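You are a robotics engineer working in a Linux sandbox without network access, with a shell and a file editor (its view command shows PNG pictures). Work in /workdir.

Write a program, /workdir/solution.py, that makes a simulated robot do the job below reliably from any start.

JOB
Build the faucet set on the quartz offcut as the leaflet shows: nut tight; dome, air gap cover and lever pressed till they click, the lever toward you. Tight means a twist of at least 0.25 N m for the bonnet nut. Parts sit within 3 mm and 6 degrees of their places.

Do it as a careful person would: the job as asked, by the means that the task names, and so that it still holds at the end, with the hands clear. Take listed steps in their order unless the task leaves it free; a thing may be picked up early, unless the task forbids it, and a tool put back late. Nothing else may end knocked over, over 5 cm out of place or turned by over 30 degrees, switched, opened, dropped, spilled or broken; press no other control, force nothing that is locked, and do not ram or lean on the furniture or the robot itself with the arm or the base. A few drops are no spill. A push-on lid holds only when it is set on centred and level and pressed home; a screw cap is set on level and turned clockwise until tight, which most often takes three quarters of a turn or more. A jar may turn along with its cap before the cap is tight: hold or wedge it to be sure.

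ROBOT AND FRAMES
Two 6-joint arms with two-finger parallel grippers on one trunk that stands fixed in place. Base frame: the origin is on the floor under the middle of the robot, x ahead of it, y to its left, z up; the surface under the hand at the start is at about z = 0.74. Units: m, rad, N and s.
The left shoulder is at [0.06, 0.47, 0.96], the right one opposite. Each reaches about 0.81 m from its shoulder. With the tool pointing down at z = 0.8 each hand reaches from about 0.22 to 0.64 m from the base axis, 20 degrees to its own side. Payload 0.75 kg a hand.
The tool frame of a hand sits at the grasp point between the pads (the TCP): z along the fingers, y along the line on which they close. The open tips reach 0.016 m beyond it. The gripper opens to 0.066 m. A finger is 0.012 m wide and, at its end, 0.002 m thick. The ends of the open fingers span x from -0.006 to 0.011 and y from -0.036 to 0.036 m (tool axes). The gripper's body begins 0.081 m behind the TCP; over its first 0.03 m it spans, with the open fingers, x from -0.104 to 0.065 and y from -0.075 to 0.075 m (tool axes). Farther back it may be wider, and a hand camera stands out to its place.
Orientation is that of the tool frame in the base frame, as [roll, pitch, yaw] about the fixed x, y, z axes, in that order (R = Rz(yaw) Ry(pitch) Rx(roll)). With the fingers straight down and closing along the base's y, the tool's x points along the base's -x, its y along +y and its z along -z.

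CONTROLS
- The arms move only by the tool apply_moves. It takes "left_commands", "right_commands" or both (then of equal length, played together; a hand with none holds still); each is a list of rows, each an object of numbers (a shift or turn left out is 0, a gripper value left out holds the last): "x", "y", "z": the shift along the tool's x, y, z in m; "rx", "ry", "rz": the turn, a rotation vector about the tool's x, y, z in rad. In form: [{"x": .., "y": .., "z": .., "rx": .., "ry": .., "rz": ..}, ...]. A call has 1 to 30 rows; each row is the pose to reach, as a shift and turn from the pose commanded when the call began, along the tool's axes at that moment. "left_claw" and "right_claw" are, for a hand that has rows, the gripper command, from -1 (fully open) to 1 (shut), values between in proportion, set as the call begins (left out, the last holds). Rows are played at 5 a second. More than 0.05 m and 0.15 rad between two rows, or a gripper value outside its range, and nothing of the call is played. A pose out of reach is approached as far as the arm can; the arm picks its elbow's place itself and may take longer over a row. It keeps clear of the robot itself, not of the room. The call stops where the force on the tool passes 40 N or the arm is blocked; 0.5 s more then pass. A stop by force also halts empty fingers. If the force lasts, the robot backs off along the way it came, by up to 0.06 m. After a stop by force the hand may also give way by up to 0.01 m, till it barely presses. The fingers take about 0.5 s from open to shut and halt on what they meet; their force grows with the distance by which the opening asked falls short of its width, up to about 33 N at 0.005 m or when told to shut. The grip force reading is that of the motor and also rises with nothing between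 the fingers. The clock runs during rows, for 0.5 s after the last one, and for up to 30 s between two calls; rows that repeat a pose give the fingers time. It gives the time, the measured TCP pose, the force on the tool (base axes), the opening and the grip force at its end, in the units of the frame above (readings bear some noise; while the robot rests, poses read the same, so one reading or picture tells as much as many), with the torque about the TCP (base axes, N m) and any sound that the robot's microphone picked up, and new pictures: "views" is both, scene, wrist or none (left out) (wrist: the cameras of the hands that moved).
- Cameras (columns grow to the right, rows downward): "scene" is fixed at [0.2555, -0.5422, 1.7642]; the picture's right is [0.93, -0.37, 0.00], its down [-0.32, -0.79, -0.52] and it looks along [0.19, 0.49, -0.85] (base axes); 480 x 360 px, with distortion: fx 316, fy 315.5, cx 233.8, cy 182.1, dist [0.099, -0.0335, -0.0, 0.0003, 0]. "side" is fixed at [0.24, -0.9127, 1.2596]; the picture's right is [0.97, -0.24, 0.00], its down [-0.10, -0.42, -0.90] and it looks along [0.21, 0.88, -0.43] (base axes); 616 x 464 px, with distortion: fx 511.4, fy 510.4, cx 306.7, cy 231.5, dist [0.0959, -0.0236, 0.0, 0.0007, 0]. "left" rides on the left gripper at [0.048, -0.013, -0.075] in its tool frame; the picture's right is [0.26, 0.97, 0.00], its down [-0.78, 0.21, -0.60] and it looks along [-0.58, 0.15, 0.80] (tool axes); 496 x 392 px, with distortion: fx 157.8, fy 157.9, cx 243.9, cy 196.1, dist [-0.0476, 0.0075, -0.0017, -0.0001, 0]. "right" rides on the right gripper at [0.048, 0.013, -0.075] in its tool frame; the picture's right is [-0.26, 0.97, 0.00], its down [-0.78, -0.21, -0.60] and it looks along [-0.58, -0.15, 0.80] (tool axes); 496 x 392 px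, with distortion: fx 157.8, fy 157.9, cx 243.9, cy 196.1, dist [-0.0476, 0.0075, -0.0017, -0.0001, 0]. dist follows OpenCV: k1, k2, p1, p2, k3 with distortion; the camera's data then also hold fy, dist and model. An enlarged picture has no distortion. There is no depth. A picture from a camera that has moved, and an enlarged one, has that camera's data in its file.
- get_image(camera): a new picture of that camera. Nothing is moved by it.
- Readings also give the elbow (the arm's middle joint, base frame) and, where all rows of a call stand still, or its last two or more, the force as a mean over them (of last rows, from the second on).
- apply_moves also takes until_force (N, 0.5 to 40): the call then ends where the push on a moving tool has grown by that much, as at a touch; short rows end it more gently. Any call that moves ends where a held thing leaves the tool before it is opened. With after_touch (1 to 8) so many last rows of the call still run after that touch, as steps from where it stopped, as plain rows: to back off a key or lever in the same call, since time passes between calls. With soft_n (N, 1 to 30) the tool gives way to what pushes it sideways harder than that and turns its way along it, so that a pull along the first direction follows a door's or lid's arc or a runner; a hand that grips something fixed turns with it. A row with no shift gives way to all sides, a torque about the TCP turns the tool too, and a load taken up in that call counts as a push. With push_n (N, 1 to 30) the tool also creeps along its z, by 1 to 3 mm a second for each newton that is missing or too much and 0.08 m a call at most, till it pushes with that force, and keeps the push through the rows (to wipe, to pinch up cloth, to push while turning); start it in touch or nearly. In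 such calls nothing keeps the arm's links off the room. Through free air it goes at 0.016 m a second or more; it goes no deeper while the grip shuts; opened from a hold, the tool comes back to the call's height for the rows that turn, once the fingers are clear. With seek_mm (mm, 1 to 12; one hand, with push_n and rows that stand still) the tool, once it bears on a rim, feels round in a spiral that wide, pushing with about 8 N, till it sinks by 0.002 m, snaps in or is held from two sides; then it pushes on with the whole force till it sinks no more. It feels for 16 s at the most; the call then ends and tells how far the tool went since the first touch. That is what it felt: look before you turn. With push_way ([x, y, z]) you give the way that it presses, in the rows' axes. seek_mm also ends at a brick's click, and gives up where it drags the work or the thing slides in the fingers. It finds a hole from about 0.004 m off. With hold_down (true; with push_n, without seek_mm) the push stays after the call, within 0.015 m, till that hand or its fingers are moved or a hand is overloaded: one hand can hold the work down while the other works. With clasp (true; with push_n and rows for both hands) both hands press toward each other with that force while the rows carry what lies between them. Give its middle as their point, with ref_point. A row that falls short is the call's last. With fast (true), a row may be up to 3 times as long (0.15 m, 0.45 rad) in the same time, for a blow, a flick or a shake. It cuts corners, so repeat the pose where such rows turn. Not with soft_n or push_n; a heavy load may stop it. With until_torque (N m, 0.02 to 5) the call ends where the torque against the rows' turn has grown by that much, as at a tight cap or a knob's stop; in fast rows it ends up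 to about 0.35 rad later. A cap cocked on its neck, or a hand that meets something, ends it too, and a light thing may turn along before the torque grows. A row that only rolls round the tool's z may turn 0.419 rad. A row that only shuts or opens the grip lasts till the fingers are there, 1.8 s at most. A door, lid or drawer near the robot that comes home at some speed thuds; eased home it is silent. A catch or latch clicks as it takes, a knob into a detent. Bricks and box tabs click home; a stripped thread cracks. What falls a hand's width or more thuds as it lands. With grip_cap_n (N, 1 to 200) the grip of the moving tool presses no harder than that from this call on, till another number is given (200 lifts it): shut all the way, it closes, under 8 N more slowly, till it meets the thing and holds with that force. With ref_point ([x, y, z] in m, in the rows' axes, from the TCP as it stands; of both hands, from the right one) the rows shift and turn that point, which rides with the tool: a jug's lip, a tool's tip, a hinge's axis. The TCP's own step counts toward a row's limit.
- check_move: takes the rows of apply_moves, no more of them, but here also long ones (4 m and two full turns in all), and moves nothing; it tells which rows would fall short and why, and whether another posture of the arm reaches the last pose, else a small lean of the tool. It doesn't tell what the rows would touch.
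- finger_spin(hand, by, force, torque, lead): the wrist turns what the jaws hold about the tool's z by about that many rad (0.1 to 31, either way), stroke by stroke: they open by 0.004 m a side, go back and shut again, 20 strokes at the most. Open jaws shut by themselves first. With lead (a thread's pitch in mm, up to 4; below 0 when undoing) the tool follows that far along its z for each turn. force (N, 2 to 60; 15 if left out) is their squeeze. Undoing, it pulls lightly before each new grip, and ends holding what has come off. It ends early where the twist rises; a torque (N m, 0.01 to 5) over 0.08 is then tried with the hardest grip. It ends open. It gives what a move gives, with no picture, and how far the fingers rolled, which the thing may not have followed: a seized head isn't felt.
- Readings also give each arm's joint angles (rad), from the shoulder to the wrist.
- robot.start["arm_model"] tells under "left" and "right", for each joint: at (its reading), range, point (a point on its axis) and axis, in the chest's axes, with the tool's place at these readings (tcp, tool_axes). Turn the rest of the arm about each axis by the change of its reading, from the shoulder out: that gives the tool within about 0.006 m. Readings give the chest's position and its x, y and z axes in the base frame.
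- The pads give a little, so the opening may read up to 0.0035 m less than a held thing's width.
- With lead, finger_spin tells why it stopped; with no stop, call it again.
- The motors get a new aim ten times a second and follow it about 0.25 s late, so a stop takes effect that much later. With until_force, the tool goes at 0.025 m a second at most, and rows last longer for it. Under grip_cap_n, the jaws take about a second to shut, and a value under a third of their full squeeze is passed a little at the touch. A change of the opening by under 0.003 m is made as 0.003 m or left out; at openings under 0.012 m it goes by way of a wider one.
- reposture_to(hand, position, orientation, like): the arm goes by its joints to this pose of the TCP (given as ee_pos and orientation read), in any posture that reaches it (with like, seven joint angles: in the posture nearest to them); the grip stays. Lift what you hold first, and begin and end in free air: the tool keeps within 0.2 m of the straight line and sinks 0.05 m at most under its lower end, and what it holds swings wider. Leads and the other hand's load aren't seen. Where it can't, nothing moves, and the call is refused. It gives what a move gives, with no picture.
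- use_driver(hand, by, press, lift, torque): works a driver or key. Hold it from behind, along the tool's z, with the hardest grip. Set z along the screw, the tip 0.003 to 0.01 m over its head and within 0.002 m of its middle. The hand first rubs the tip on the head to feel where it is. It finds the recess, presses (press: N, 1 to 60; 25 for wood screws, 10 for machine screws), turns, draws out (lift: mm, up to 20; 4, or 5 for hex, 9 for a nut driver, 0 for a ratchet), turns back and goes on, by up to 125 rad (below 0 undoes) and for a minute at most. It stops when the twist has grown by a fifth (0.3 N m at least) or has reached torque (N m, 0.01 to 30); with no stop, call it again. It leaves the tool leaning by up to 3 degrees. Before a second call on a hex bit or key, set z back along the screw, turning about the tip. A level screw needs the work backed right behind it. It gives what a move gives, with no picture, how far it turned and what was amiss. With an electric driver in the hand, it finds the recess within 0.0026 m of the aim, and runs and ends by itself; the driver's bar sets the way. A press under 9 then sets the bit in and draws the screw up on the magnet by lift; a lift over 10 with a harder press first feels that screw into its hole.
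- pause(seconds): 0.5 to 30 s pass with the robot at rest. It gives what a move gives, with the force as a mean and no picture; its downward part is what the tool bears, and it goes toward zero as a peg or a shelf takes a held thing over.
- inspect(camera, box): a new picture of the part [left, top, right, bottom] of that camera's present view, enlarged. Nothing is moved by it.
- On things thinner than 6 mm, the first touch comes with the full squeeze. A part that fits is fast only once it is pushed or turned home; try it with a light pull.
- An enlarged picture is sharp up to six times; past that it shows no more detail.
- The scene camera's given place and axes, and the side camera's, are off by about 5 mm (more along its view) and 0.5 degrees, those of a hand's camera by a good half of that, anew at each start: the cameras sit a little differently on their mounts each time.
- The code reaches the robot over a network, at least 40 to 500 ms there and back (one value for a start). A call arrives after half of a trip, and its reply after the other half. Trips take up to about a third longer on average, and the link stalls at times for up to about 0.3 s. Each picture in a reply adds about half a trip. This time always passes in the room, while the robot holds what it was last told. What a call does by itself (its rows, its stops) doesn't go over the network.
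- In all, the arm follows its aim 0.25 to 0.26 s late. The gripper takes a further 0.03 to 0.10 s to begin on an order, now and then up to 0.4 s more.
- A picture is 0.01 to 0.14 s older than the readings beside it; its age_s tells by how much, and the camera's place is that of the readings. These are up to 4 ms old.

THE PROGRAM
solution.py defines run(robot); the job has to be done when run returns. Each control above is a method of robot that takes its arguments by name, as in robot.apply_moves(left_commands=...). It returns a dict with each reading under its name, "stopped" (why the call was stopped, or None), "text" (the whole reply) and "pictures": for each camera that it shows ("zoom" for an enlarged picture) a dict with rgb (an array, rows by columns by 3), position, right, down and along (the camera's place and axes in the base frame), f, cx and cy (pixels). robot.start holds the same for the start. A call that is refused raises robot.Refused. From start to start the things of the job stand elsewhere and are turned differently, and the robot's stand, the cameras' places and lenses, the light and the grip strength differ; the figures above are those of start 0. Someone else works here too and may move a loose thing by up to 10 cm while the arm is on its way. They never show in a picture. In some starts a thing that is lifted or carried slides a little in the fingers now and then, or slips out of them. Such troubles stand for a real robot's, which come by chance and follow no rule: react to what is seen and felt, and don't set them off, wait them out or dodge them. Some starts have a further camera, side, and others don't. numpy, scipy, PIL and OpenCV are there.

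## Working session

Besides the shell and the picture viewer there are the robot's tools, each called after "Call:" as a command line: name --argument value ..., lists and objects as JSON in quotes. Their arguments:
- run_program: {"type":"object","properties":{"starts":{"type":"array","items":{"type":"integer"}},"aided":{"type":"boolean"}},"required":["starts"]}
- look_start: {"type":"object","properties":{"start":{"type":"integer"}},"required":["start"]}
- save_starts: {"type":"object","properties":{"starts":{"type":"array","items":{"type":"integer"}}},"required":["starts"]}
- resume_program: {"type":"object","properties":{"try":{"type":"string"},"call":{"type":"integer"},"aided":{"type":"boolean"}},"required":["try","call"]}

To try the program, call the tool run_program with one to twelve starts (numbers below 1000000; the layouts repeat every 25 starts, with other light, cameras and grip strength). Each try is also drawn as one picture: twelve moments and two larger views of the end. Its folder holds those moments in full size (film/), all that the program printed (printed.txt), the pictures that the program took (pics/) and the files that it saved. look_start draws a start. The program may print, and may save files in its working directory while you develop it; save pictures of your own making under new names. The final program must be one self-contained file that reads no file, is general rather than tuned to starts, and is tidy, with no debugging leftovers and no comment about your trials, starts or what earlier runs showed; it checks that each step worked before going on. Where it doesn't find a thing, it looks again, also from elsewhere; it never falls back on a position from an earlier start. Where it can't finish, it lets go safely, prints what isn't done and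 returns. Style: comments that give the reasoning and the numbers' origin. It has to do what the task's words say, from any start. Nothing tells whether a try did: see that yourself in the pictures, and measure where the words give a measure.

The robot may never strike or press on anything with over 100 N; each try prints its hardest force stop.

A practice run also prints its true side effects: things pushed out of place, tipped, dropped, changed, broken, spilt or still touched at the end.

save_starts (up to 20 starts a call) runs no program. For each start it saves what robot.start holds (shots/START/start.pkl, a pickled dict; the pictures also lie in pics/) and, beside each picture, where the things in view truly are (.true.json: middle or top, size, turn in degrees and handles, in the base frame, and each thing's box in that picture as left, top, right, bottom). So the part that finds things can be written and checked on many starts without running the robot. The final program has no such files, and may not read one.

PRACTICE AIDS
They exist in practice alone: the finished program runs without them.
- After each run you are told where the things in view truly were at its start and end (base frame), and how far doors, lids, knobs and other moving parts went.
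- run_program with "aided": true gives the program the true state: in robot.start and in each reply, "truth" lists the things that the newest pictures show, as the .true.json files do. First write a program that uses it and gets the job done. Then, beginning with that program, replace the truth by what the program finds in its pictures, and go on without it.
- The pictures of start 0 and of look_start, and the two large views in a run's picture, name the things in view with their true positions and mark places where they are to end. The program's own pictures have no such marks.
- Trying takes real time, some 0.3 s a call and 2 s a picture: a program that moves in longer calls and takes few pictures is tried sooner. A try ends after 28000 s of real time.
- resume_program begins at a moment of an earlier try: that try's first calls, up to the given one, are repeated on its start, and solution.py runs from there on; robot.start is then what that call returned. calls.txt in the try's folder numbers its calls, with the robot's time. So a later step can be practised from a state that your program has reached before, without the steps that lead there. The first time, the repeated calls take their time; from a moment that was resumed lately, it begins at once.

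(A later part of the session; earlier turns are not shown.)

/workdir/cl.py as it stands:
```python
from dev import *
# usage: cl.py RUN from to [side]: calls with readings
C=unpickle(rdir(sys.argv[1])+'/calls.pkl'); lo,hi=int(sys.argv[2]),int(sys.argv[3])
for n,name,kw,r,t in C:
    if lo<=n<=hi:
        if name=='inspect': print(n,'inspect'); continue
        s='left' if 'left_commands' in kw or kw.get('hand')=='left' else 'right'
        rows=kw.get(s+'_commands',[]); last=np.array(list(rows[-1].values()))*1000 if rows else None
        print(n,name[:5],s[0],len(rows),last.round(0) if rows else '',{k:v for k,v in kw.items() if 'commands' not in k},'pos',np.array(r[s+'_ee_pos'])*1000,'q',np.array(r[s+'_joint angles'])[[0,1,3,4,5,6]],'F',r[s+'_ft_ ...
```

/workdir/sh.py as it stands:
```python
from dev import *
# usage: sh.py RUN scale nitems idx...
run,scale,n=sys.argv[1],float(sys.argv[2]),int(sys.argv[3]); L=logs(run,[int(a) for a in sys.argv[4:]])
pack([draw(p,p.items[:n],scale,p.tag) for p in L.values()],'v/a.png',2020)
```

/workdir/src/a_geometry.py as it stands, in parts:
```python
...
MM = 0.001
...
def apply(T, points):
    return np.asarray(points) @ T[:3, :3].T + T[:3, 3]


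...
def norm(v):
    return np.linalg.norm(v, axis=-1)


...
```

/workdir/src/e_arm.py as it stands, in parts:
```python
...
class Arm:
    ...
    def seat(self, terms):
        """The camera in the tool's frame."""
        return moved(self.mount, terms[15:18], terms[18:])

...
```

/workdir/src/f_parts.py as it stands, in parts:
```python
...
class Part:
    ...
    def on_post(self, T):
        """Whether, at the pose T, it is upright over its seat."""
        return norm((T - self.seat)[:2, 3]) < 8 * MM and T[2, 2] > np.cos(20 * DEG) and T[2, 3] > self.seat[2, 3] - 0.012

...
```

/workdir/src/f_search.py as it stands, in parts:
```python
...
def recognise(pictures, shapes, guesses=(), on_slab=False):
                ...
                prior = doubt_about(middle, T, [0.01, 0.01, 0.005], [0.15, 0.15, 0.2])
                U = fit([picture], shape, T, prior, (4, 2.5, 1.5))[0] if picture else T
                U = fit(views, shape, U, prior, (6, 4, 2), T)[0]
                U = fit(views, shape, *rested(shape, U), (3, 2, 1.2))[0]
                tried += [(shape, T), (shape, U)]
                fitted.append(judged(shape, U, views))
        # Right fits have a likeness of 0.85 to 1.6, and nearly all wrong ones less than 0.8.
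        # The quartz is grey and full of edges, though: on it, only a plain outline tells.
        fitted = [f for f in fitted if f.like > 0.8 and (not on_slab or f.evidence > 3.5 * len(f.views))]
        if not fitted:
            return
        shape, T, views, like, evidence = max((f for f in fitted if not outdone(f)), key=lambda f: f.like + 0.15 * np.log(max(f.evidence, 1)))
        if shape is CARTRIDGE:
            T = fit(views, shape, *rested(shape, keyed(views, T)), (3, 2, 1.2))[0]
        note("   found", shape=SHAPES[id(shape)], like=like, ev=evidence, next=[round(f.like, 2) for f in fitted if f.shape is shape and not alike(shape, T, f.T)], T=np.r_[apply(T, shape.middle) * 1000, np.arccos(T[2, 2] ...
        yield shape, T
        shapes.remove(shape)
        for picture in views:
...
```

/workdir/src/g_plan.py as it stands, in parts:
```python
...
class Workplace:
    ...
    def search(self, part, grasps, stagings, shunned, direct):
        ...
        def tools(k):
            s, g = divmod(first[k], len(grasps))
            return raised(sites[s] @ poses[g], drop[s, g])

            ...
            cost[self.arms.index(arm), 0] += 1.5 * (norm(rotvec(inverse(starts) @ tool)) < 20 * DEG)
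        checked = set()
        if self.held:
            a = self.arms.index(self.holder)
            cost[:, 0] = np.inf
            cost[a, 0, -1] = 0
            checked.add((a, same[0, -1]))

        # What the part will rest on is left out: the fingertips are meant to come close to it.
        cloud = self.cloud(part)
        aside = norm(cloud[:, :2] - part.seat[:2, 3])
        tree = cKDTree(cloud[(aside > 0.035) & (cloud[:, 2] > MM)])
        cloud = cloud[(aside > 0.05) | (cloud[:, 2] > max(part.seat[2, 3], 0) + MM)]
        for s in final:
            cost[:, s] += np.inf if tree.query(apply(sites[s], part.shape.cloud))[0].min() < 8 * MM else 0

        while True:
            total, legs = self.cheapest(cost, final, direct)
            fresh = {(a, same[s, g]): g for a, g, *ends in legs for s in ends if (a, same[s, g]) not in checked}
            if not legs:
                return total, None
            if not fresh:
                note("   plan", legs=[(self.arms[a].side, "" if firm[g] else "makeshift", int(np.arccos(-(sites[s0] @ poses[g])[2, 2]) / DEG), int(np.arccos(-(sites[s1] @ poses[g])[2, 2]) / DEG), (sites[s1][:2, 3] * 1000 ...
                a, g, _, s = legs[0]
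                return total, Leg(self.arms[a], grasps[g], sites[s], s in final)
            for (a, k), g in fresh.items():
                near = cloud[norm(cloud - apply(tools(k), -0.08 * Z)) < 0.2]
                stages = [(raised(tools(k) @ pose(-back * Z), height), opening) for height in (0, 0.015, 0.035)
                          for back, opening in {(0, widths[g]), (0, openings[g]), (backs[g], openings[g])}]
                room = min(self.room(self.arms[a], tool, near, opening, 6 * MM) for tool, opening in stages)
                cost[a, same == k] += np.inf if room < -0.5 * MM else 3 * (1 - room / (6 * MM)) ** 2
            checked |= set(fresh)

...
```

```bash
cd /workdir; timeout 100 python cl.py 026_start236 88 97 | cut -c1-250; grep "   plan" runs/026_start236/notes.txt | head -5 | cut -c1-200; timeout 200 python sh.py 026_start236 1.2 2 5 6 7 8
```

```text
88 apply r 13 [  -23.   -28.   -28.  -398.   134. -1306.] {'right_claw': -1.0} pos [ 487.7 -184.4  996.2] q [ 0.599  0.379  1.281 -0.028  1.232 -0.026] F [12.8, 10.4, 2.4] M [-0.08, 0.07, -0.12] w 0.0658  []
89 inspect
90 apply r 10 [  21.  -64.   32. -454. -280. -955.] {'right_claw': -1.0} pos [ 516.8 -245.3  972.3] q [ 0.251  0.475  1.288  0.564  1.339 -1.552] F [-5.1, -0.9, 0.2] M [-0.09, -0.03, -0.15] w 0.0658  []
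91 inspect
92 apply r 18 [ -15.    2.  147.  749.  226. 1694.] {'right_claw': -1.0} pos [ 505.4 -164.6  866.4] q [ 0.677  0.646  1.279 -0.237  1.079  0.946] F [-17.1, -15.5, 16.0] M [0.8, -0.21, 0.4] w 0.0635  []
93 inspect
94 apply r 4 [ -4.   9.   6.  11.  33. 127.] {'right_claw': -1.0} pos [ 512.5 -154.3  865. ] q [ 0.679  0.702  1.18  -0.213  1.138  1.049] F [-23.0, -19.5, 14.6] M [1.06, -0.9, 0.49] w 0.0634  []
95 inspect
96 apply r 2 [ -4.  -1. -10.  -9.  -7.   7.] {} pos [ 512.  -154.6  864.9] q [ 0.677  0.702  1.178 -0.208  1.145  1.049] F [-16.5, -14.4, 6.2] M [0.57, -0.66, 0.22] w 0.0642  []
97 apply r 7 [-16.  -2. -59. -13. -10.   2.] {} pos [ 510.1 -154.9  902.4] q [ 0.679  0.665  1.114 -0.195  1.253  1.025] F [0.4, 0.3, -6.1] M [0.02, -0.11, -0.07] w 0.0658  []
[72]    plan legs=[(right  21 21 [0.00 0.00] -14 0.20 0.20)]
[91]    plan legs=[(right  12 11 [-205.00 120.00] -90 1.80 0.10) (right  21 21 [0.00 0.00] -165 0.20 0.20)]
[108]    plan legs=[(left  0 0 [-205.00 120.00] -165 0.80 0.10) (right  11 11 [0.00 0.00] -165 0.10 0.20)]
[135]    plan legs=[(right  30 29 [0.00 95.00] 75 0.10 0.50)]
[167]    plan legs=[(right  6 29 [0.00 0.00] 29 0.20 0.30)]
```

View /workdir/v/a.png

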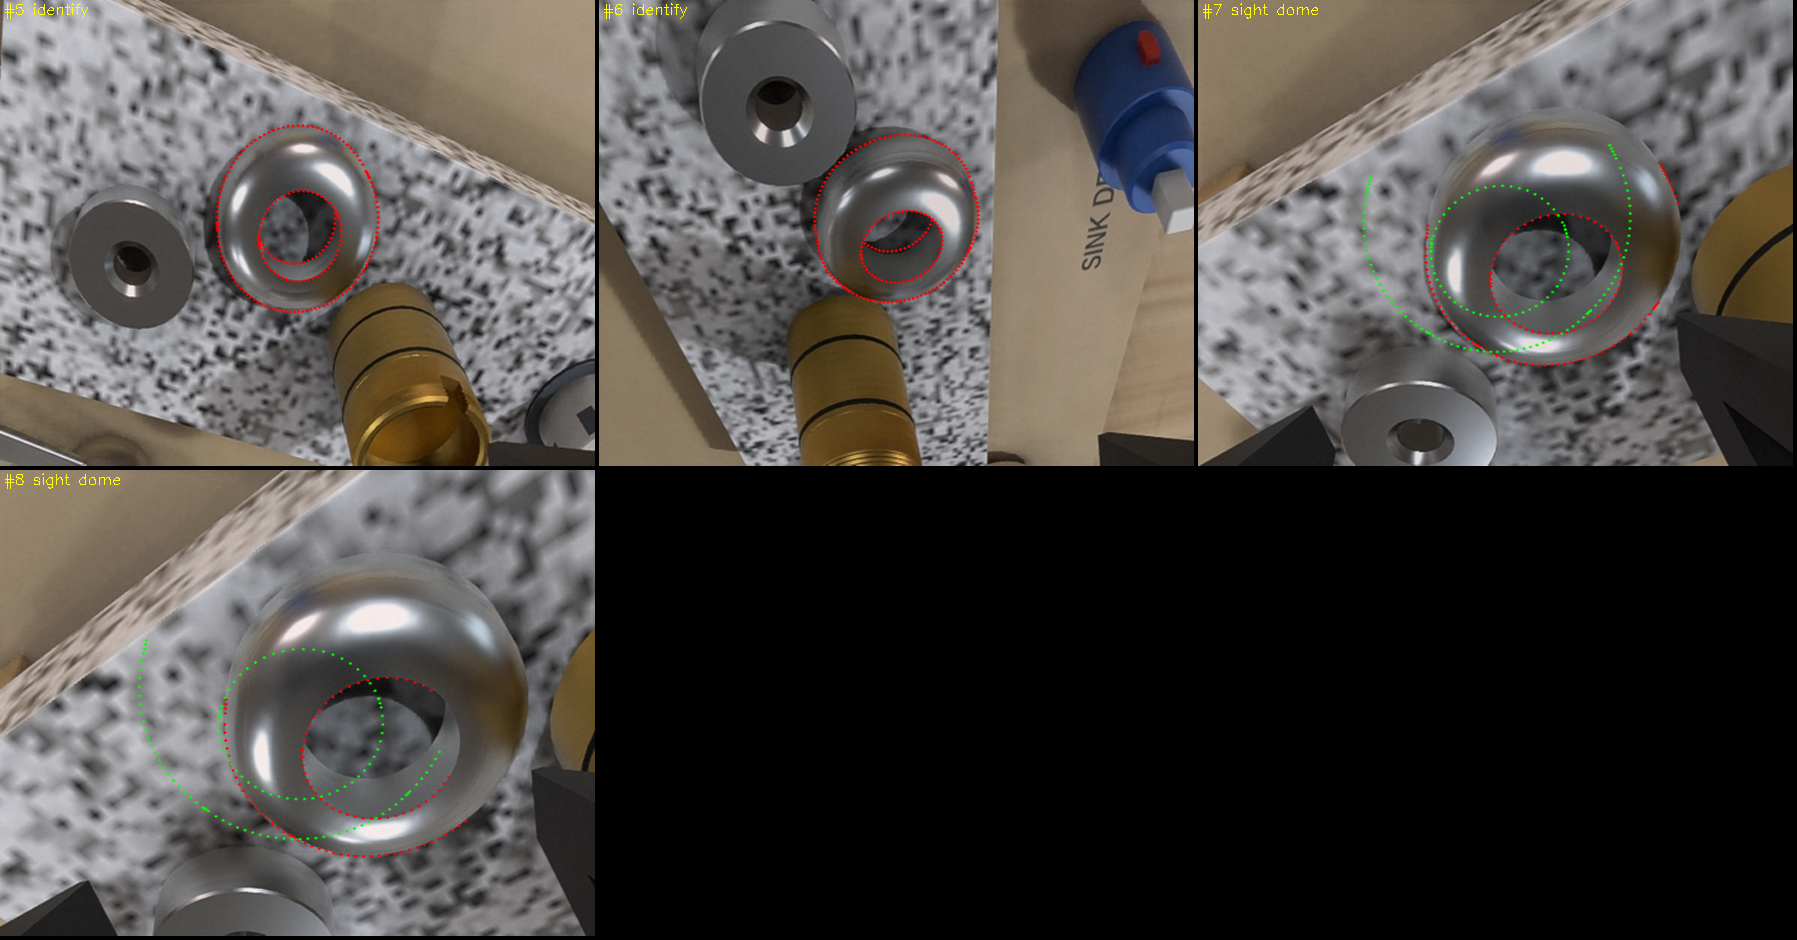

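```bash
cd /workdir; python - <<'EOF'
def sub(f,a,b,n=1):
    s=open('src/'+f).read(); assert s.count(a)==n,(f,a,s.count(a)); open('src/'+f,'w').write(s.replace(a,b))
sub('g_plan.py','''        # What the part will rest on is left out: the fingertips are meant to come close to it.
        cloud = self.cloud(part)
        aside = norm(cloud[:, :2] - part.seat[:2, 3])
        tree = cKDTree(cloud[(aside > 0.035) & (cloud[:, 2] > MM)])
        cloud = cloud[(aside > 0.05) | (cloud[:, 2] > max(part.seat[2, 3], 0) + MM)]
''','''        # On its post, what the part rests on is left out: the fingertips are meant to come close to it.
        cloud = self.cloud(part)
        aside = norm(cloud[:, :2] - part.seat[:2, 3])
        tree = cKDTree(cloud[(aside > 0.035) & (cloud[:, 2] > MM)])
        beneath = (aside < 0.05) & (cloud[:, 2] < max(part.seat[2, 3], 0) + MM)
''')
sub('g_plan.py','''                near = cloud[norm(cloud - apply(tools(k), -0.08 * Z)) < 0.2]
''','''                on_post = part.on_post(sites[first[k] // len(grasps)])
                near = cloud[(norm(cloud - apply(tools(k), -0.08 * Z)) < 0.2) & ~(beneath & on_post)]
''')
sub('f_search.py','''        fitted = [f for f in fitted if f.like > 0.8 and (not on_slab or f.evidence > 3.5 * len(f.views))]
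''','''        fitted = [f for f in fitted if f.like > 0.8 and f.evidence > (3.5 * len(f.views) if on_slab else 1)]
''')
EOF
grep -h "found shape" runs/02[015]_*/notes.txt | sed 's/.*shape=\([A-Z_]*\) like=\([0-9.]*\) ev=\([-0-9.]*\).*T=\(.*\)/\3 \1 \2 \4/' | sort -n | head -24; cat t29.py
```

```text
4.60 DOME 0.93 [-112.8 -428.5  -60.1    8.5 -149.8]
5.19 LEVER 0.87 [249.1 222.9 -57.1 151.8   0.6]
6.88 PUMP 1.09 [ 144.2 -426.7  -49.1   95.8  -50. ]
6.96 COVER 1.43 [-282.7  122.5  -42.7    1.6   24.5]
7.04 NUT 1.57 [-223.4 -162.8  -56.    18.3  -48.7]
7.23 PUMP 1.01 [ 166.3 -437.   -47.7   94.5  150.3]
7.35 DOME 1.08 [-122.1 -426.   -49.     6.    62. ]
7.36 CARTRIDGE 1.16 [ -90.  -155.   -18.7    0.3  -62.6]
7.39 COVER 0.95 [  78.9 -474.6  -46.4   86.    32.8]
7.46 CARTRIDGE 1.07 [ -90.2 -155.5  -19.1    0.1  -64.9]
7.60 DOME 1.18 [  -6.3 -325.   -48.     1.5   -0.8]
7.70 PUMP 1.01 [ 164.3 -436.3  -50.    94.1  150.8]
7.80 CARTRIDGE 1.27 [-107.8  -22.7  -19.1    0.2  157.4]
7.88 BEARING_RING 1.69 [-75.3 383.9 -46.5   0.8  -0. ]
7.90 PUMP 1.08 [-100.5 -238.5  -47.9   91.3   -1.8]
8.00 PUMP 1.09 [-103.4 -278.5  -45.1   91.5   -0.5]
8.05 PUMP 1.04 [  70.2 -312.2  -53.6   89.9  -67.7]
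8.07 DOME 1.13 [-114.9 -426.6  -47.8    4.5 -118.7]
8.14 PUMP 1.09 [-100.4 -278.6  -45.9   91.2   -0.7]
8.28 PUMP 1.10 [-105.6 -356.6  -42.3   91.6   -1.4]
8.31 PUMP 1.07 [  64.4 -414.5  -38.5  115.2  -31.7]
8.31 PUMP 1.08 [-101.7 -316.1  -46.2   90.8   -2.5]
8.36 PUMP 1.02 [ 127.8 -433.6  -46.9   96.9  -51.5]
8.37 DOME 1.10 [-131.6 -412.6  -48.6    5.   167.6]
# Monte Carlo: is there a plan for a part that has slipped and landed anyhow?
from t13 import *
import t13
k,seed,N=int(sys.argv[1]),int(sys.argv[2]),int(sys.argv[3]); rng=np.random.default_rng(seed)
runs=[r[5:] for r in sorted(glob.glob('runs/02[01]*')) if glob.glob(r+f'/cp_done{k-1}.pkl')]
def sample_pose(w,p):
    tree=cKDTree(w.cloud(p)); m0=p.middle
    for _ in range(2000):
        side=rng.choice([1,-1])
        R={SPOUT:rot(-5.1*DEG*Y)@rot(side*90*DEG*X),LEVER:rot(-6.7*DEG*Y)@rot(side*90*DEG*X),PUMP:rot(side*98*DEG*X)}.get(p.shape,rot(90*DEG*Y)@rot(rng.uniform(-2,2)*Z))
        if p.shape is CARTRIDGE: R=rot(90*DEG*Y)@rot(rng.uniform(-2.4,2.4)*Z)
        if p.shape in (NUT,DOME): R=np.eye(3)
        R=spin(Z,rng.uniform(-np.pi,np.pi))@R
        m=m0+np.r_[rng.normal(0,0.035,2),0]+0.03*unit(-m0*[1,1,0])
        T=dropped(p.shape,pose(m-R@p.shape.middle,R)); pts=apply(T,p.shape.cloud[::3]); low=pts[pts[:,2]<pts[:,2].min()+0.012]
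        if np.ptp(floor(low))==0 and tree.query(pts)[0].min()>2.5*MM and not np.any((np.abs(pts[:,0])<0.06)&(np.abs(pts[:,1])<0.14)) and pts[:,0].min()>-0.28: return T
W={}
for i in range(N):
    run=runs[rng.integers(len(runs))]
    w=fake(run,f'done{k-1}') ; p=w.parts[k]; T=sample_pose(w,p)
    if T is None: continue
    p.T=T; p.sure=True; LEGS.clear(); t=time.time(); leg=w.plan(p)
    print('OK  ' if leg else 'NONE',run[-3:],p.name,(p.middle*1000).round(),'x-dir',round(bearing(T[:3,0])/DEG),'z-dir',round(bearing(T[:3,2])/DEG),f'{time.time()-t:.0f}s',[(l[0][0],l[1][:1],l[2],l[3],l[6],l[7]) for l in [[float(x) if isinstance(x,np.floating) else x for x in l] for l in LEGS[-1]]] if leg else '',flush=True)
    if not leg: pickle.dump((run,k,T),open(f'x/none_{k}_{seed}_{i}.pkl','wb'))
```

```bash
cd /workdir; ls; cat mk.py; wc -l src/*; ls runs | tail -20
```

```text
acc.py
aq.py
base.py
both.sh
cal.pkl
cl.py
dev.py
dev_old.py
ev.py
fv.py
lst.py
mk.py
mon.sh
mont.py
old
pics
runs
sh.py
shots
show.py
solution.py
src
st_poses.pkl
start0
t.py
t10.py
t11.py
t12.py
t13.py
t14.py
t15.py
t16.py
t17.py
t18.py
t19.py
t2.py
t20.py
t21.py
t22.py
t22o.py
t23.py
t24.py
t25.py
t26.py
t27.py
t28.py
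t29.py
t3.py
t30.py
t31.py
t32.py
t33.py
t34.py
t35.py
t36.py
t37.py
t4.py
t5.py
t6.py
t7.py
t8.py
t9.py
tm.py
tr.py
v
x
import sys,glob,re
s=''.join(open(f).read() for f in sorted(glob.glob('/workdir/src/*.py')))
if len(sys.argv)==1:
    s=re.sub(r'(?m)^ *(for picture in pictures: |if aside: )?note\(.*\n','',s)
    assert 'note(' not in s and 'truth(' not in s
for f in sys.argv[1:]: s+='\n\n'+open(f).read()
compile(s,'solution.py','exec')
open('/workdir/solution.py','w').write(s); print(len(s.splitlines()),'lines')
    98 src/a_geometry.py
   188 src/b_shapes.py
    97 src/c_models.py
   281 src/d_vision.py
   303 src/e_arm.py
   160 src/f_parts.py
   224 src/f_search.py
   286 src/g_plan.py
   239 src/h_eyes.py
   371 src/i_hands.py
    12 src/j_run.py
  2259 total
021_start221
021_start222
021_start223
021_start224
022_start207
023_start207
023_start222
024_start207
025_start225
025_start227
025_start232
025_start233
025_start234
025_start236
025_start237
025_start239
025_start244
025_start246
025_start248
026_start236
```

```bash
cd /workdir; cat src/g_plan.py
```

```text
# ----------------------------------------------------------------------------
# The workplace: what stands in the way, ways round it, and plans to bring a
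# part to its seat
# ----------------------------------------------------------------------------

# A carry: by which arm and grasp, where to, and whether that is the seat.
Leg = namedtuple("Leg", "arm grasp site final")


class Workplace:
    def __init__(self, robot):
        self.robot = robot
        self.arms = [Arm(robot, "left"), Arm(robot, "right")]
        self.parts = kit()
        self.leaflet = [(LEAFLET, pose(y * Y)) for y in (-0.2, 0.2)]     # till it is found: wherever it may be
        # The part in a hand: which, its pose in the tool's frame, and the grasp that was aimed at.
        self.held, self.hold, self.grasp, self.holder = None, None, None, None

    def scene(self, without=None):
        """Everything solid, as (shape, pose)."""
        parts = [(part.shape, part.T) for part in self.parts if part.T is not None and part is not without]
        return [(SLAB, IDENTITY), (STANDS, IDENTITY)] + self.leaflet + parts

    def cloud(self, without=None):
        return np.vstack([apply(T, shape.cloud) for shape, T in self.scene(without)])

    @staticmethod
    def headroom(arm, tools, opening=WIDEST):
        """How far the hand is above the board or the table, and off the robot's own base."""
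        corners = np.vstack([fingers(round(opening / MM)).hull[::12], arm.palm.hull[::4]]
                            + [hull.corners for hull in arm.palm.solids + fingers(round(opening / MM), 2).solids])
        points = corners @ tools[..., :3, :3].swapaxes(-1, -2) + tools[..., None, :3, 3]
        # By check_move, the arm keeps the hand beyond x = 0.2 m or above z = 0.85 m.
        x, _, z = np.moveaxis(apply(arm.root @ inverse(arm.base), points), -1, 0)
        return np.minimum(points[..., 2] - floor(points), np.maximum(x - 0.205, z - 0.855)).min(-1)

    @staticmethod
    def room(arm, tool, cloud, opening=WIDEST, limit=0.04):
        """How far the hand is from the nearest point of the cloud."""
        return gap(fingers(round(opening / MM)).solids + arm.palm.solids, tool, cloud, limit)

    def route(self, arm, goal, opening):
        """The risk and the corners of the safest way to a posture. The arm is raised
        at the shoulder as far as it takes to pass over everything; under an
        overhang it steps aside first."""
        def clearances(q):
            tools = arm.tool(q)
            room = np.minimum([self.room(arm, tool, cloud, opening) for tool in tools], self.headroom(arm, tools))
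            if self.held and arm is self.holder:
                points = np.array([apply(tool @ self.hold, self.held.shape.cloud[::5]) for tool in tools])
                room = np.minimum(room, np.minimum(tree.query(points, distance_upper_bound=0.05)[0],
                                                   points[..., 2] - floor(points)).min(1))
            return room

        def risk(corners):
            """The share of the clearance wanted that is missing at the worst spot."""
            q = np.vstack([np.linspace(a, b, 2 + int(np.abs((b - a) * [1, 1, 1, 0.4, 0.4, 0.4]).max() / 0.025))
                           for a, b in pairwise(corners)])
            # The ends may be tight; elsewhere 25 mm cover the lag and corners cut.
            wanted = np.minimum((tight - 3 * MM + 0.25 * norm(arm.tool(q)[:, None, :3, 3] - places)).min(1), 25 * MM)
            return ((wanted - clearances(q)) / (np.maximum(wanted, 0) + 5 * MM)).max()

        def lifted(q, height):
            place = arm.tool(q)[:3, 3]
            return q - np.eye(6)[1] * max(height - place[2], 0) / norm((place - arm.base[:3, 3])[:2])

        def way_out(end):
            if risk([end, lifted(end, 0.21)]) < 0.15:
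                return end
            steps = arm.joints(moved(arm.tool(end), 0.045 * np.vstack([spin(Z, YAWS[2::3])[..., 0], Z])))
            return min([end, *steps[awkwardness(steps) < np.inf]], key=lambda q: risk([end, q, lifted(q, 0.21)]))

        cloud, ends = self.cloud(self.held), np.array([arm.q, goal])
        tree, least, best = cKDTree(cloud), np.inf, None
        tight, places = clearances(ends), arm.tool(ends)[:, :3, 3]
        for aside in False, True:
            first, last = map(way_out, ends) if aside else ends
            for height in -1, 0.06, 0.11, 0.16, 0.21, 0.27:
                corners = np.array([ends[0], first, lifted(first, height), lifted(last, height), last, ends[1]])
                if least > 0:
                    least, best = min((least, best), (risk(corners), corners), key=lambda choice: choice[0])
            if least < 0.15:
                break
        if aside: note("   risky", risk=least, aside=[bool(np.any(best[0] != best[1])), bool(np.any(best[4] != best[5]))], tight=tight * 1000)
        return least, [corner for before, corner in pairwise(best) if np.any(corner != before)] or [goal]

    def travel(self, arm, goal, opening=None):
        """Goes to a posture, with the other arm drawn back; slowly if the way is narrow."""
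        for other in self.arms:
            if other is not arm and not other.parked and goal is not PARKED:
                self.travel(other, PARKED)
        if not arm.aim_known:
            with suppress(self.robot.Refused):
                arm.synchronise()
        risk, corners = self.route(arm, goal, max(arm.width, opening or 0))
        arm.follow(corners, speed=0.2 if risk < 0.35 else 0.07, rest=1, opening=opening)
        if np.abs(arm.q - goal).max() > 0.1:
            raise Trouble(f"the {arm.side} arm falls short")

    def viewpoints(self, arm, point, distances, slants=(0, 20, 40, 55)):
        """Postures, best first, from which the hand camera sees a point past its
        fingers: it does along the tool's z."""
        azimuth = bearing(point - arm.base[:3, 3])
        distance, slant, turn, roll = (grid.ravel() for grid in np.meshgrid(
            distances, np.array(slants) * DEG, np.arange(-90, 91, 30) * DEG, [0, -0.8, 0.8]))
        R = pointing(azimuth + turn, slant - 0.1, roll)
        eyes = point - distance[:, None] * (R @ unit([-0.1, 0, 1]))
        tools = pose(eyes - R @ arm.mount[:3, 3], R)
        q = arm.joints(tools)
        cost = awkwardness(q) + 0.1 * np.abs(turn) + 0.1 * np.abs(roll) + distance
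        cloud = self.cloud(self.held)
        for k in np.argsort(cost):
            if (np.isfinite(cost[k]) and self.headroom(arm, tools[k]) > 0.04 and self.room(arm, tools[k], cloud) > 0.035
                    and unhidden(eyes[k], point[None], self.leaflet)[0]):
                yield q[k]

    def stagings(self, part):
        """Free places to set a part down for a new grip: near the middle of each
        arm's reach, and between the two, where the other arm can take over."""
        tree = cKDTree(self.cloud(part)[:, :2])
        spots = np.array([(x, y, 0) for x in (-205, -100, -40, 20) for y in range(-400, 401, 40)]) * MM
        spots[:, 2] = floor(spots)
        poses = []
        for anchor in apply(self.arms[1].base @ inverse(self.arms[1].root), [(0.34, 0, 0), (0.42, 0.3, 0), (0.42, -0.3, 0)]):
            found = 0
            for spot in spots[np.argsort(norm((spots - anchor)[:, :2]))]:
                free = []
                for T in (pose(spot, spin(Z, yaw)) @ rest for rest in part.rests() for yaw in YAWS):
                    points = apply(T, part.shape.cloud[::7])
                    low = points[points[:, 2] < spot[2] + 14 * MM]
                    margin = low[:, None] + 8 * MM * np.array([X, -X, Y, -Y])
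                    if (tree.query(points[:, :2])[0].min() > 25 * MM and np.all(floor(margin) == spot[2])
                            and low[:, 0].min() > TABLE_EDGE * MM + 0.03 and not part.overhung(T)):
                        free.append(T)
                poses += free
                found += bool(free)
                if found == 2:
                    break
        return poses

    def efforts(self, arm, tools, rise, opening):
        """The awkwardness of tool poses and of lifting from them; endless where
        the hand would be in the table."""
        effort = np.full(len(tools), np.inf)
        for rows in np.array_split(np.flatnonzero(tools[:, 2, 2] < 0.2), 1 + len(tools) // 3000):
            effort[rows] = awkwardness(arm.joints(tools[rows]))
            rows = rows[np.isfinite(effort[rows])]
            effort[rows] = (effort[rows] + awkwardness(arm.joints(raised(tools[rows], rise[rows])))) / 2
            effort[rows[self.headroom(arm, tools[rows], opening) < -0.7 * MM]] = np.inf
        return effort + 0.4 * angle_between(tools[:, :3, 2], -Z) ** 2

    def makeshifts(self, part):
        """Grasps for a part that lies badly, far off or hemmed in: on any of its
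        bands and up to 22 degrees askew. They only serve to fetch it."""
        R = pointing(*(grid.ravel() for grid in np.meshgrid(YAWS, TILTS[4:11], np.arange(-90, 91, 15) * DEG)))
        cloud, grasps = self.cloud(part), []
        cloud = cloud[norm(cloud - part.middle) < 0.3]
        for hold in part.bands * bool(part.weight):
            askew = np.abs(R[:, :, 1] @ part.T[:3, :3] @ hold.axis)
            for pad in PAD, PINCH:
                tools, opening = pose(apply(part.T, hold.centre) - R @ pad, R), min(2 * hold.radius + 0.012, WIDEST)
                for arm in self.arms:
                    cost = self.efforts(arm, tools, np.full(len(R), part.lift), opening) + 8 * askew ** 2 + 4 * R[:, 2, 1] ** 2
                    good = (grasp for k in np.argsort(cost) if cost[k] < np.inf and askew[k] < 0.38
                            and self.room(arm, tools[k], cloud, opening, 6 * MM) > MM
                            for grasp in grasps_on(part.shape, hold, part.T[:3, :3].T @ R[k], pad, 1.5 + 16 * askew[k] ** 2,
                                                   firm=False, spare=12, up=part.T[2, :3]) if not grasp.back)
                    grasps += islice(good, 12)
        return grasps

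    def plan(self, part, shunned=(), direct=True):
        """The first leg of the cheapest way to the seat, if there is one with up to
        two stops for a new grip. A part in the hand starts out with the grip as it is."""
        grasps = part.grasps + ([self.grasp._replace(pose=inverse(self.hold))] if self.held else [])
        cost, leg = self.search(part, grasps, [], shunned, direct)
        # A leg costs 2, so a stop can only pay against a dearer plan.
        if cost > 4.5:
            grasps = grasps if self.held else grasps + self.makeshifts(part)
            cost, leg = self.search(part, grasps, self.stagings(part), shunned, direct)
        return leg

    def search(self, part, grasps, stagings, shunned, direct):
        """Reach is worked out for all grasps at all sites at once. Collisions take
        longer, so only the plan in the lead is checked for them, till one stays
        in the lead."""
        poses, pads, widths, openings, costs, firm, backs = map(np.array, zip(*grasps))
        yaws = [0] if part.facing == "keyed" else YAWS
        sites = np.array([self.holder.tool() @ self.hold if self.held else part.T]
                         + [part.seat @ pose(R=spin(Z, yaw)) for yaw in yaws] + stagings)
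        final = np.arange(1, 1 + len(yaws))
        rise = np.full(len(sites), part.lift)
        rise[final] = part.clear - part.seat[2, 3] + 12 * MM
        drop = overreach(poses) * firm * (np.arange(len(sites)) > 0)[:, None]
        # Round parts give the same tool pose many times over; each is judged once.
        keys = (sites.swapaxes(1, 2) @ np.sin(np.arange(16) ** 2).reshape(4, 4)).reshape(-1, 16) @ poses.reshape(-1, 16).T
        _, first, same = np.unique((keys + drop).round(11), return_index=True, return_inverse=True)
        same = same.reshape(keys.shape)

        def tools(k):
            s, g = divmod(first[k], len(grasps))
            return raised(sites[s] @ poses[g], drop[s, g])

        chunks = np.array_split(np.arange(len(first)), 1 + len(first) // 10000)
        cost = np.array([np.concatenate([self.efforts(arm, tools(k), rise[first[k] // len(grasps)], openings.max())
                                         for k in chunks])[same] for arm in self.arms]) + costs / 2
        # A pinch hardly resists turning about the line between the fingertips.
        offset = part.centre - (poses[:, :3, :3] @ pads[..., None])[..., 0] - poses[:, :3, 3]
        cost += (part.weight * (sites[:, 2, :3] @ np.cross(poses[:, :3, 1], offset).T) / 0.015) ** 2
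        cost[:, final] += np.where(firm, 0, np.inf)
        if part.facing == "swivels":
            cost[:, final] += (0.6 * (np.abs(yaws) > 0.01) + 0.6 * np.abs(part.misturn(yaws)))[:, None]
        starts = sites[0] @ poses
        cost[:, 0] += 4 * starts[:, 2, 1] ** 2       # the fingers come down best when they close level
        cost[:, 0, backs * sites[0, 2, 2] > 9 * MM] = np.inf
        for arm, tool in shunned:
            cost[self.arms.index(arm), 0] += 1.5 * (norm(rotvec(inverse(starts) @ tool)) < 20 * DEG)
        checked = set()
        if self.held:
            a = self.arms.index(self.holder)
            cost[:, 0] = np.inf
            cost[a, 0, -1] = 0
            checked.add((a, same[0, -1]))

        # On its post, what the part rests on is left out: the fingertips are meant to come close to it.
        cloud = self.cloud(part)
        aside = norm(cloud[:, :2] - part.seat[:2, 3])
        tree = cKDTree(cloud[(aside > 0.035) & (cloud[:, 2] > MM)])
        beneath = (aside < 0.05) & (cloud[:, 2] < max(part.seat[2, 3], 0) + MM)
        for s in final:
            cost[:, s] += np.inf if tree.query(apply(sites[s], part.shape.cloud))[0].min() < 8 * MM else 0

        while True:
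            total, legs = self.cheapest(cost, final, direct)
            fresh = {(a, same[s, g]): g for a, g, *ends in legs for s in ends if (a, same[s, g]) not in checked}
            if not legs:
                return total, None
            if not fresh:
                note("   plan", legs=[(self.arms[a].side, "" if firm[g] else "makeshift", int(np.arccos(-(sites[s0] @ poses[g])[2, 2]) / DEG), int(np.arccos(-(sites[s1] @ poses[g])[2, 2]) / DEG), (sites[s1][:2, 3] * 1000).round().tolist(), int(bearing(sites[s1][:3, 0]) / DEG), round(cost[a, s0, g], 1), round(cost[a, s1, g], 1)) for a, g, s0, s1 in legs])
                a, g, _, s = legs[0]
                return total, Leg(self.arms[a], grasps[g], sites[s], s in final)
            for (a, k), g in fresh.items():
                on_post = part.on_post(sites[first[k] // len(grasps)])
                near = cloud[(norm(cloud - apply(tools(k), -0.08 * Z)) < 0.2) & ~(beneath & on_post)]
                stages = [(raised(tools(k) @ pose(-back * Z), height), opening) for height in (0, 0.015, 0.035)
                          for back, opening in {(0, widths[g]), (0, openings[g]), (backs[g], openings[g])}]
                room = min(self.room(self.arms[a], tool, near, opening, 6 * MM) for tool, opening in stages)
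                cost[a, same == k] += np.inf if room < -0.5 * MM else 3 * (1 - room / (6 * MM)) ** 2
            checked |= set(fresh)

    @staticmethod
    def cheapest(cost, final, direct):
        """The least cost and its legs (arm, grasp, from, to), for costs by arm, site and grasp; site 0 is the start."""
        best, least = [], np.inf
        resting, history = np.r_[0, np.full(cost.shape[1] - 1, np.inf)], []
        for _ in range(3):
            taking = resting[:, None] + cost
            origin = taking.argmin(1)
            arriving = (taking.min(1)[:, None] + cost + 2).transpose(1, 0, 2).reshape(cost.shape[1], -1)
            history.append((origin, arriving.argmin(1)))
            resting = arriving.min(1)
            if resting[final].min() < least and (direct or len(history) > 1):
                site, least, best = final[resting[final].argmin()], resting[final].min(), []
                for origin, choice in reversed(history):
                    a, g = divmod(choice[site], cost.shape[2])
                    best.insert(0, (a, g, origin[a, g], site))
                    site = origin[a, g]
            resting[:final[-1] + 1] = np.inf
        return least, best

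    def sweep(self, part, grasps, turn):
        """The arm and grasp that can turn a mounted part farthest about its axis,
        up to the given turn, and how far that is."""
        steps = np.linspace(0, turn, 2 + int(abs(turn) / (5 * DEG)))
        tools = (part.T @ pose(R=spin(Z, steps)))[:, None] @ np.array([grasp.pose for grasp in grasps])
        cloud, choices = self.cloud(part), []
        for arm in self.arms:
            effort = awkwardness(arm.joints(tools)).T
            for g, count in enumerate(np.cumprod(effort < 0.9, 1).sum(1)):
                if count > 1:
                    choices.append((effort[g, :count].mean() + grasps[g].cost - count / 4, arm, g, count))
        for _, arm, g, count in sorted(choices, key=lambda choice: choice[0]):
            if all(self.room(arm, tool, cloud, grasps[g].opening, 6 * MM) > 3 * MM for tool in tools[:count, g]):
                return arm, grasps[g], steps[count - 1]
        raise Trouble(f"no hand can turn the {part.name}")
```

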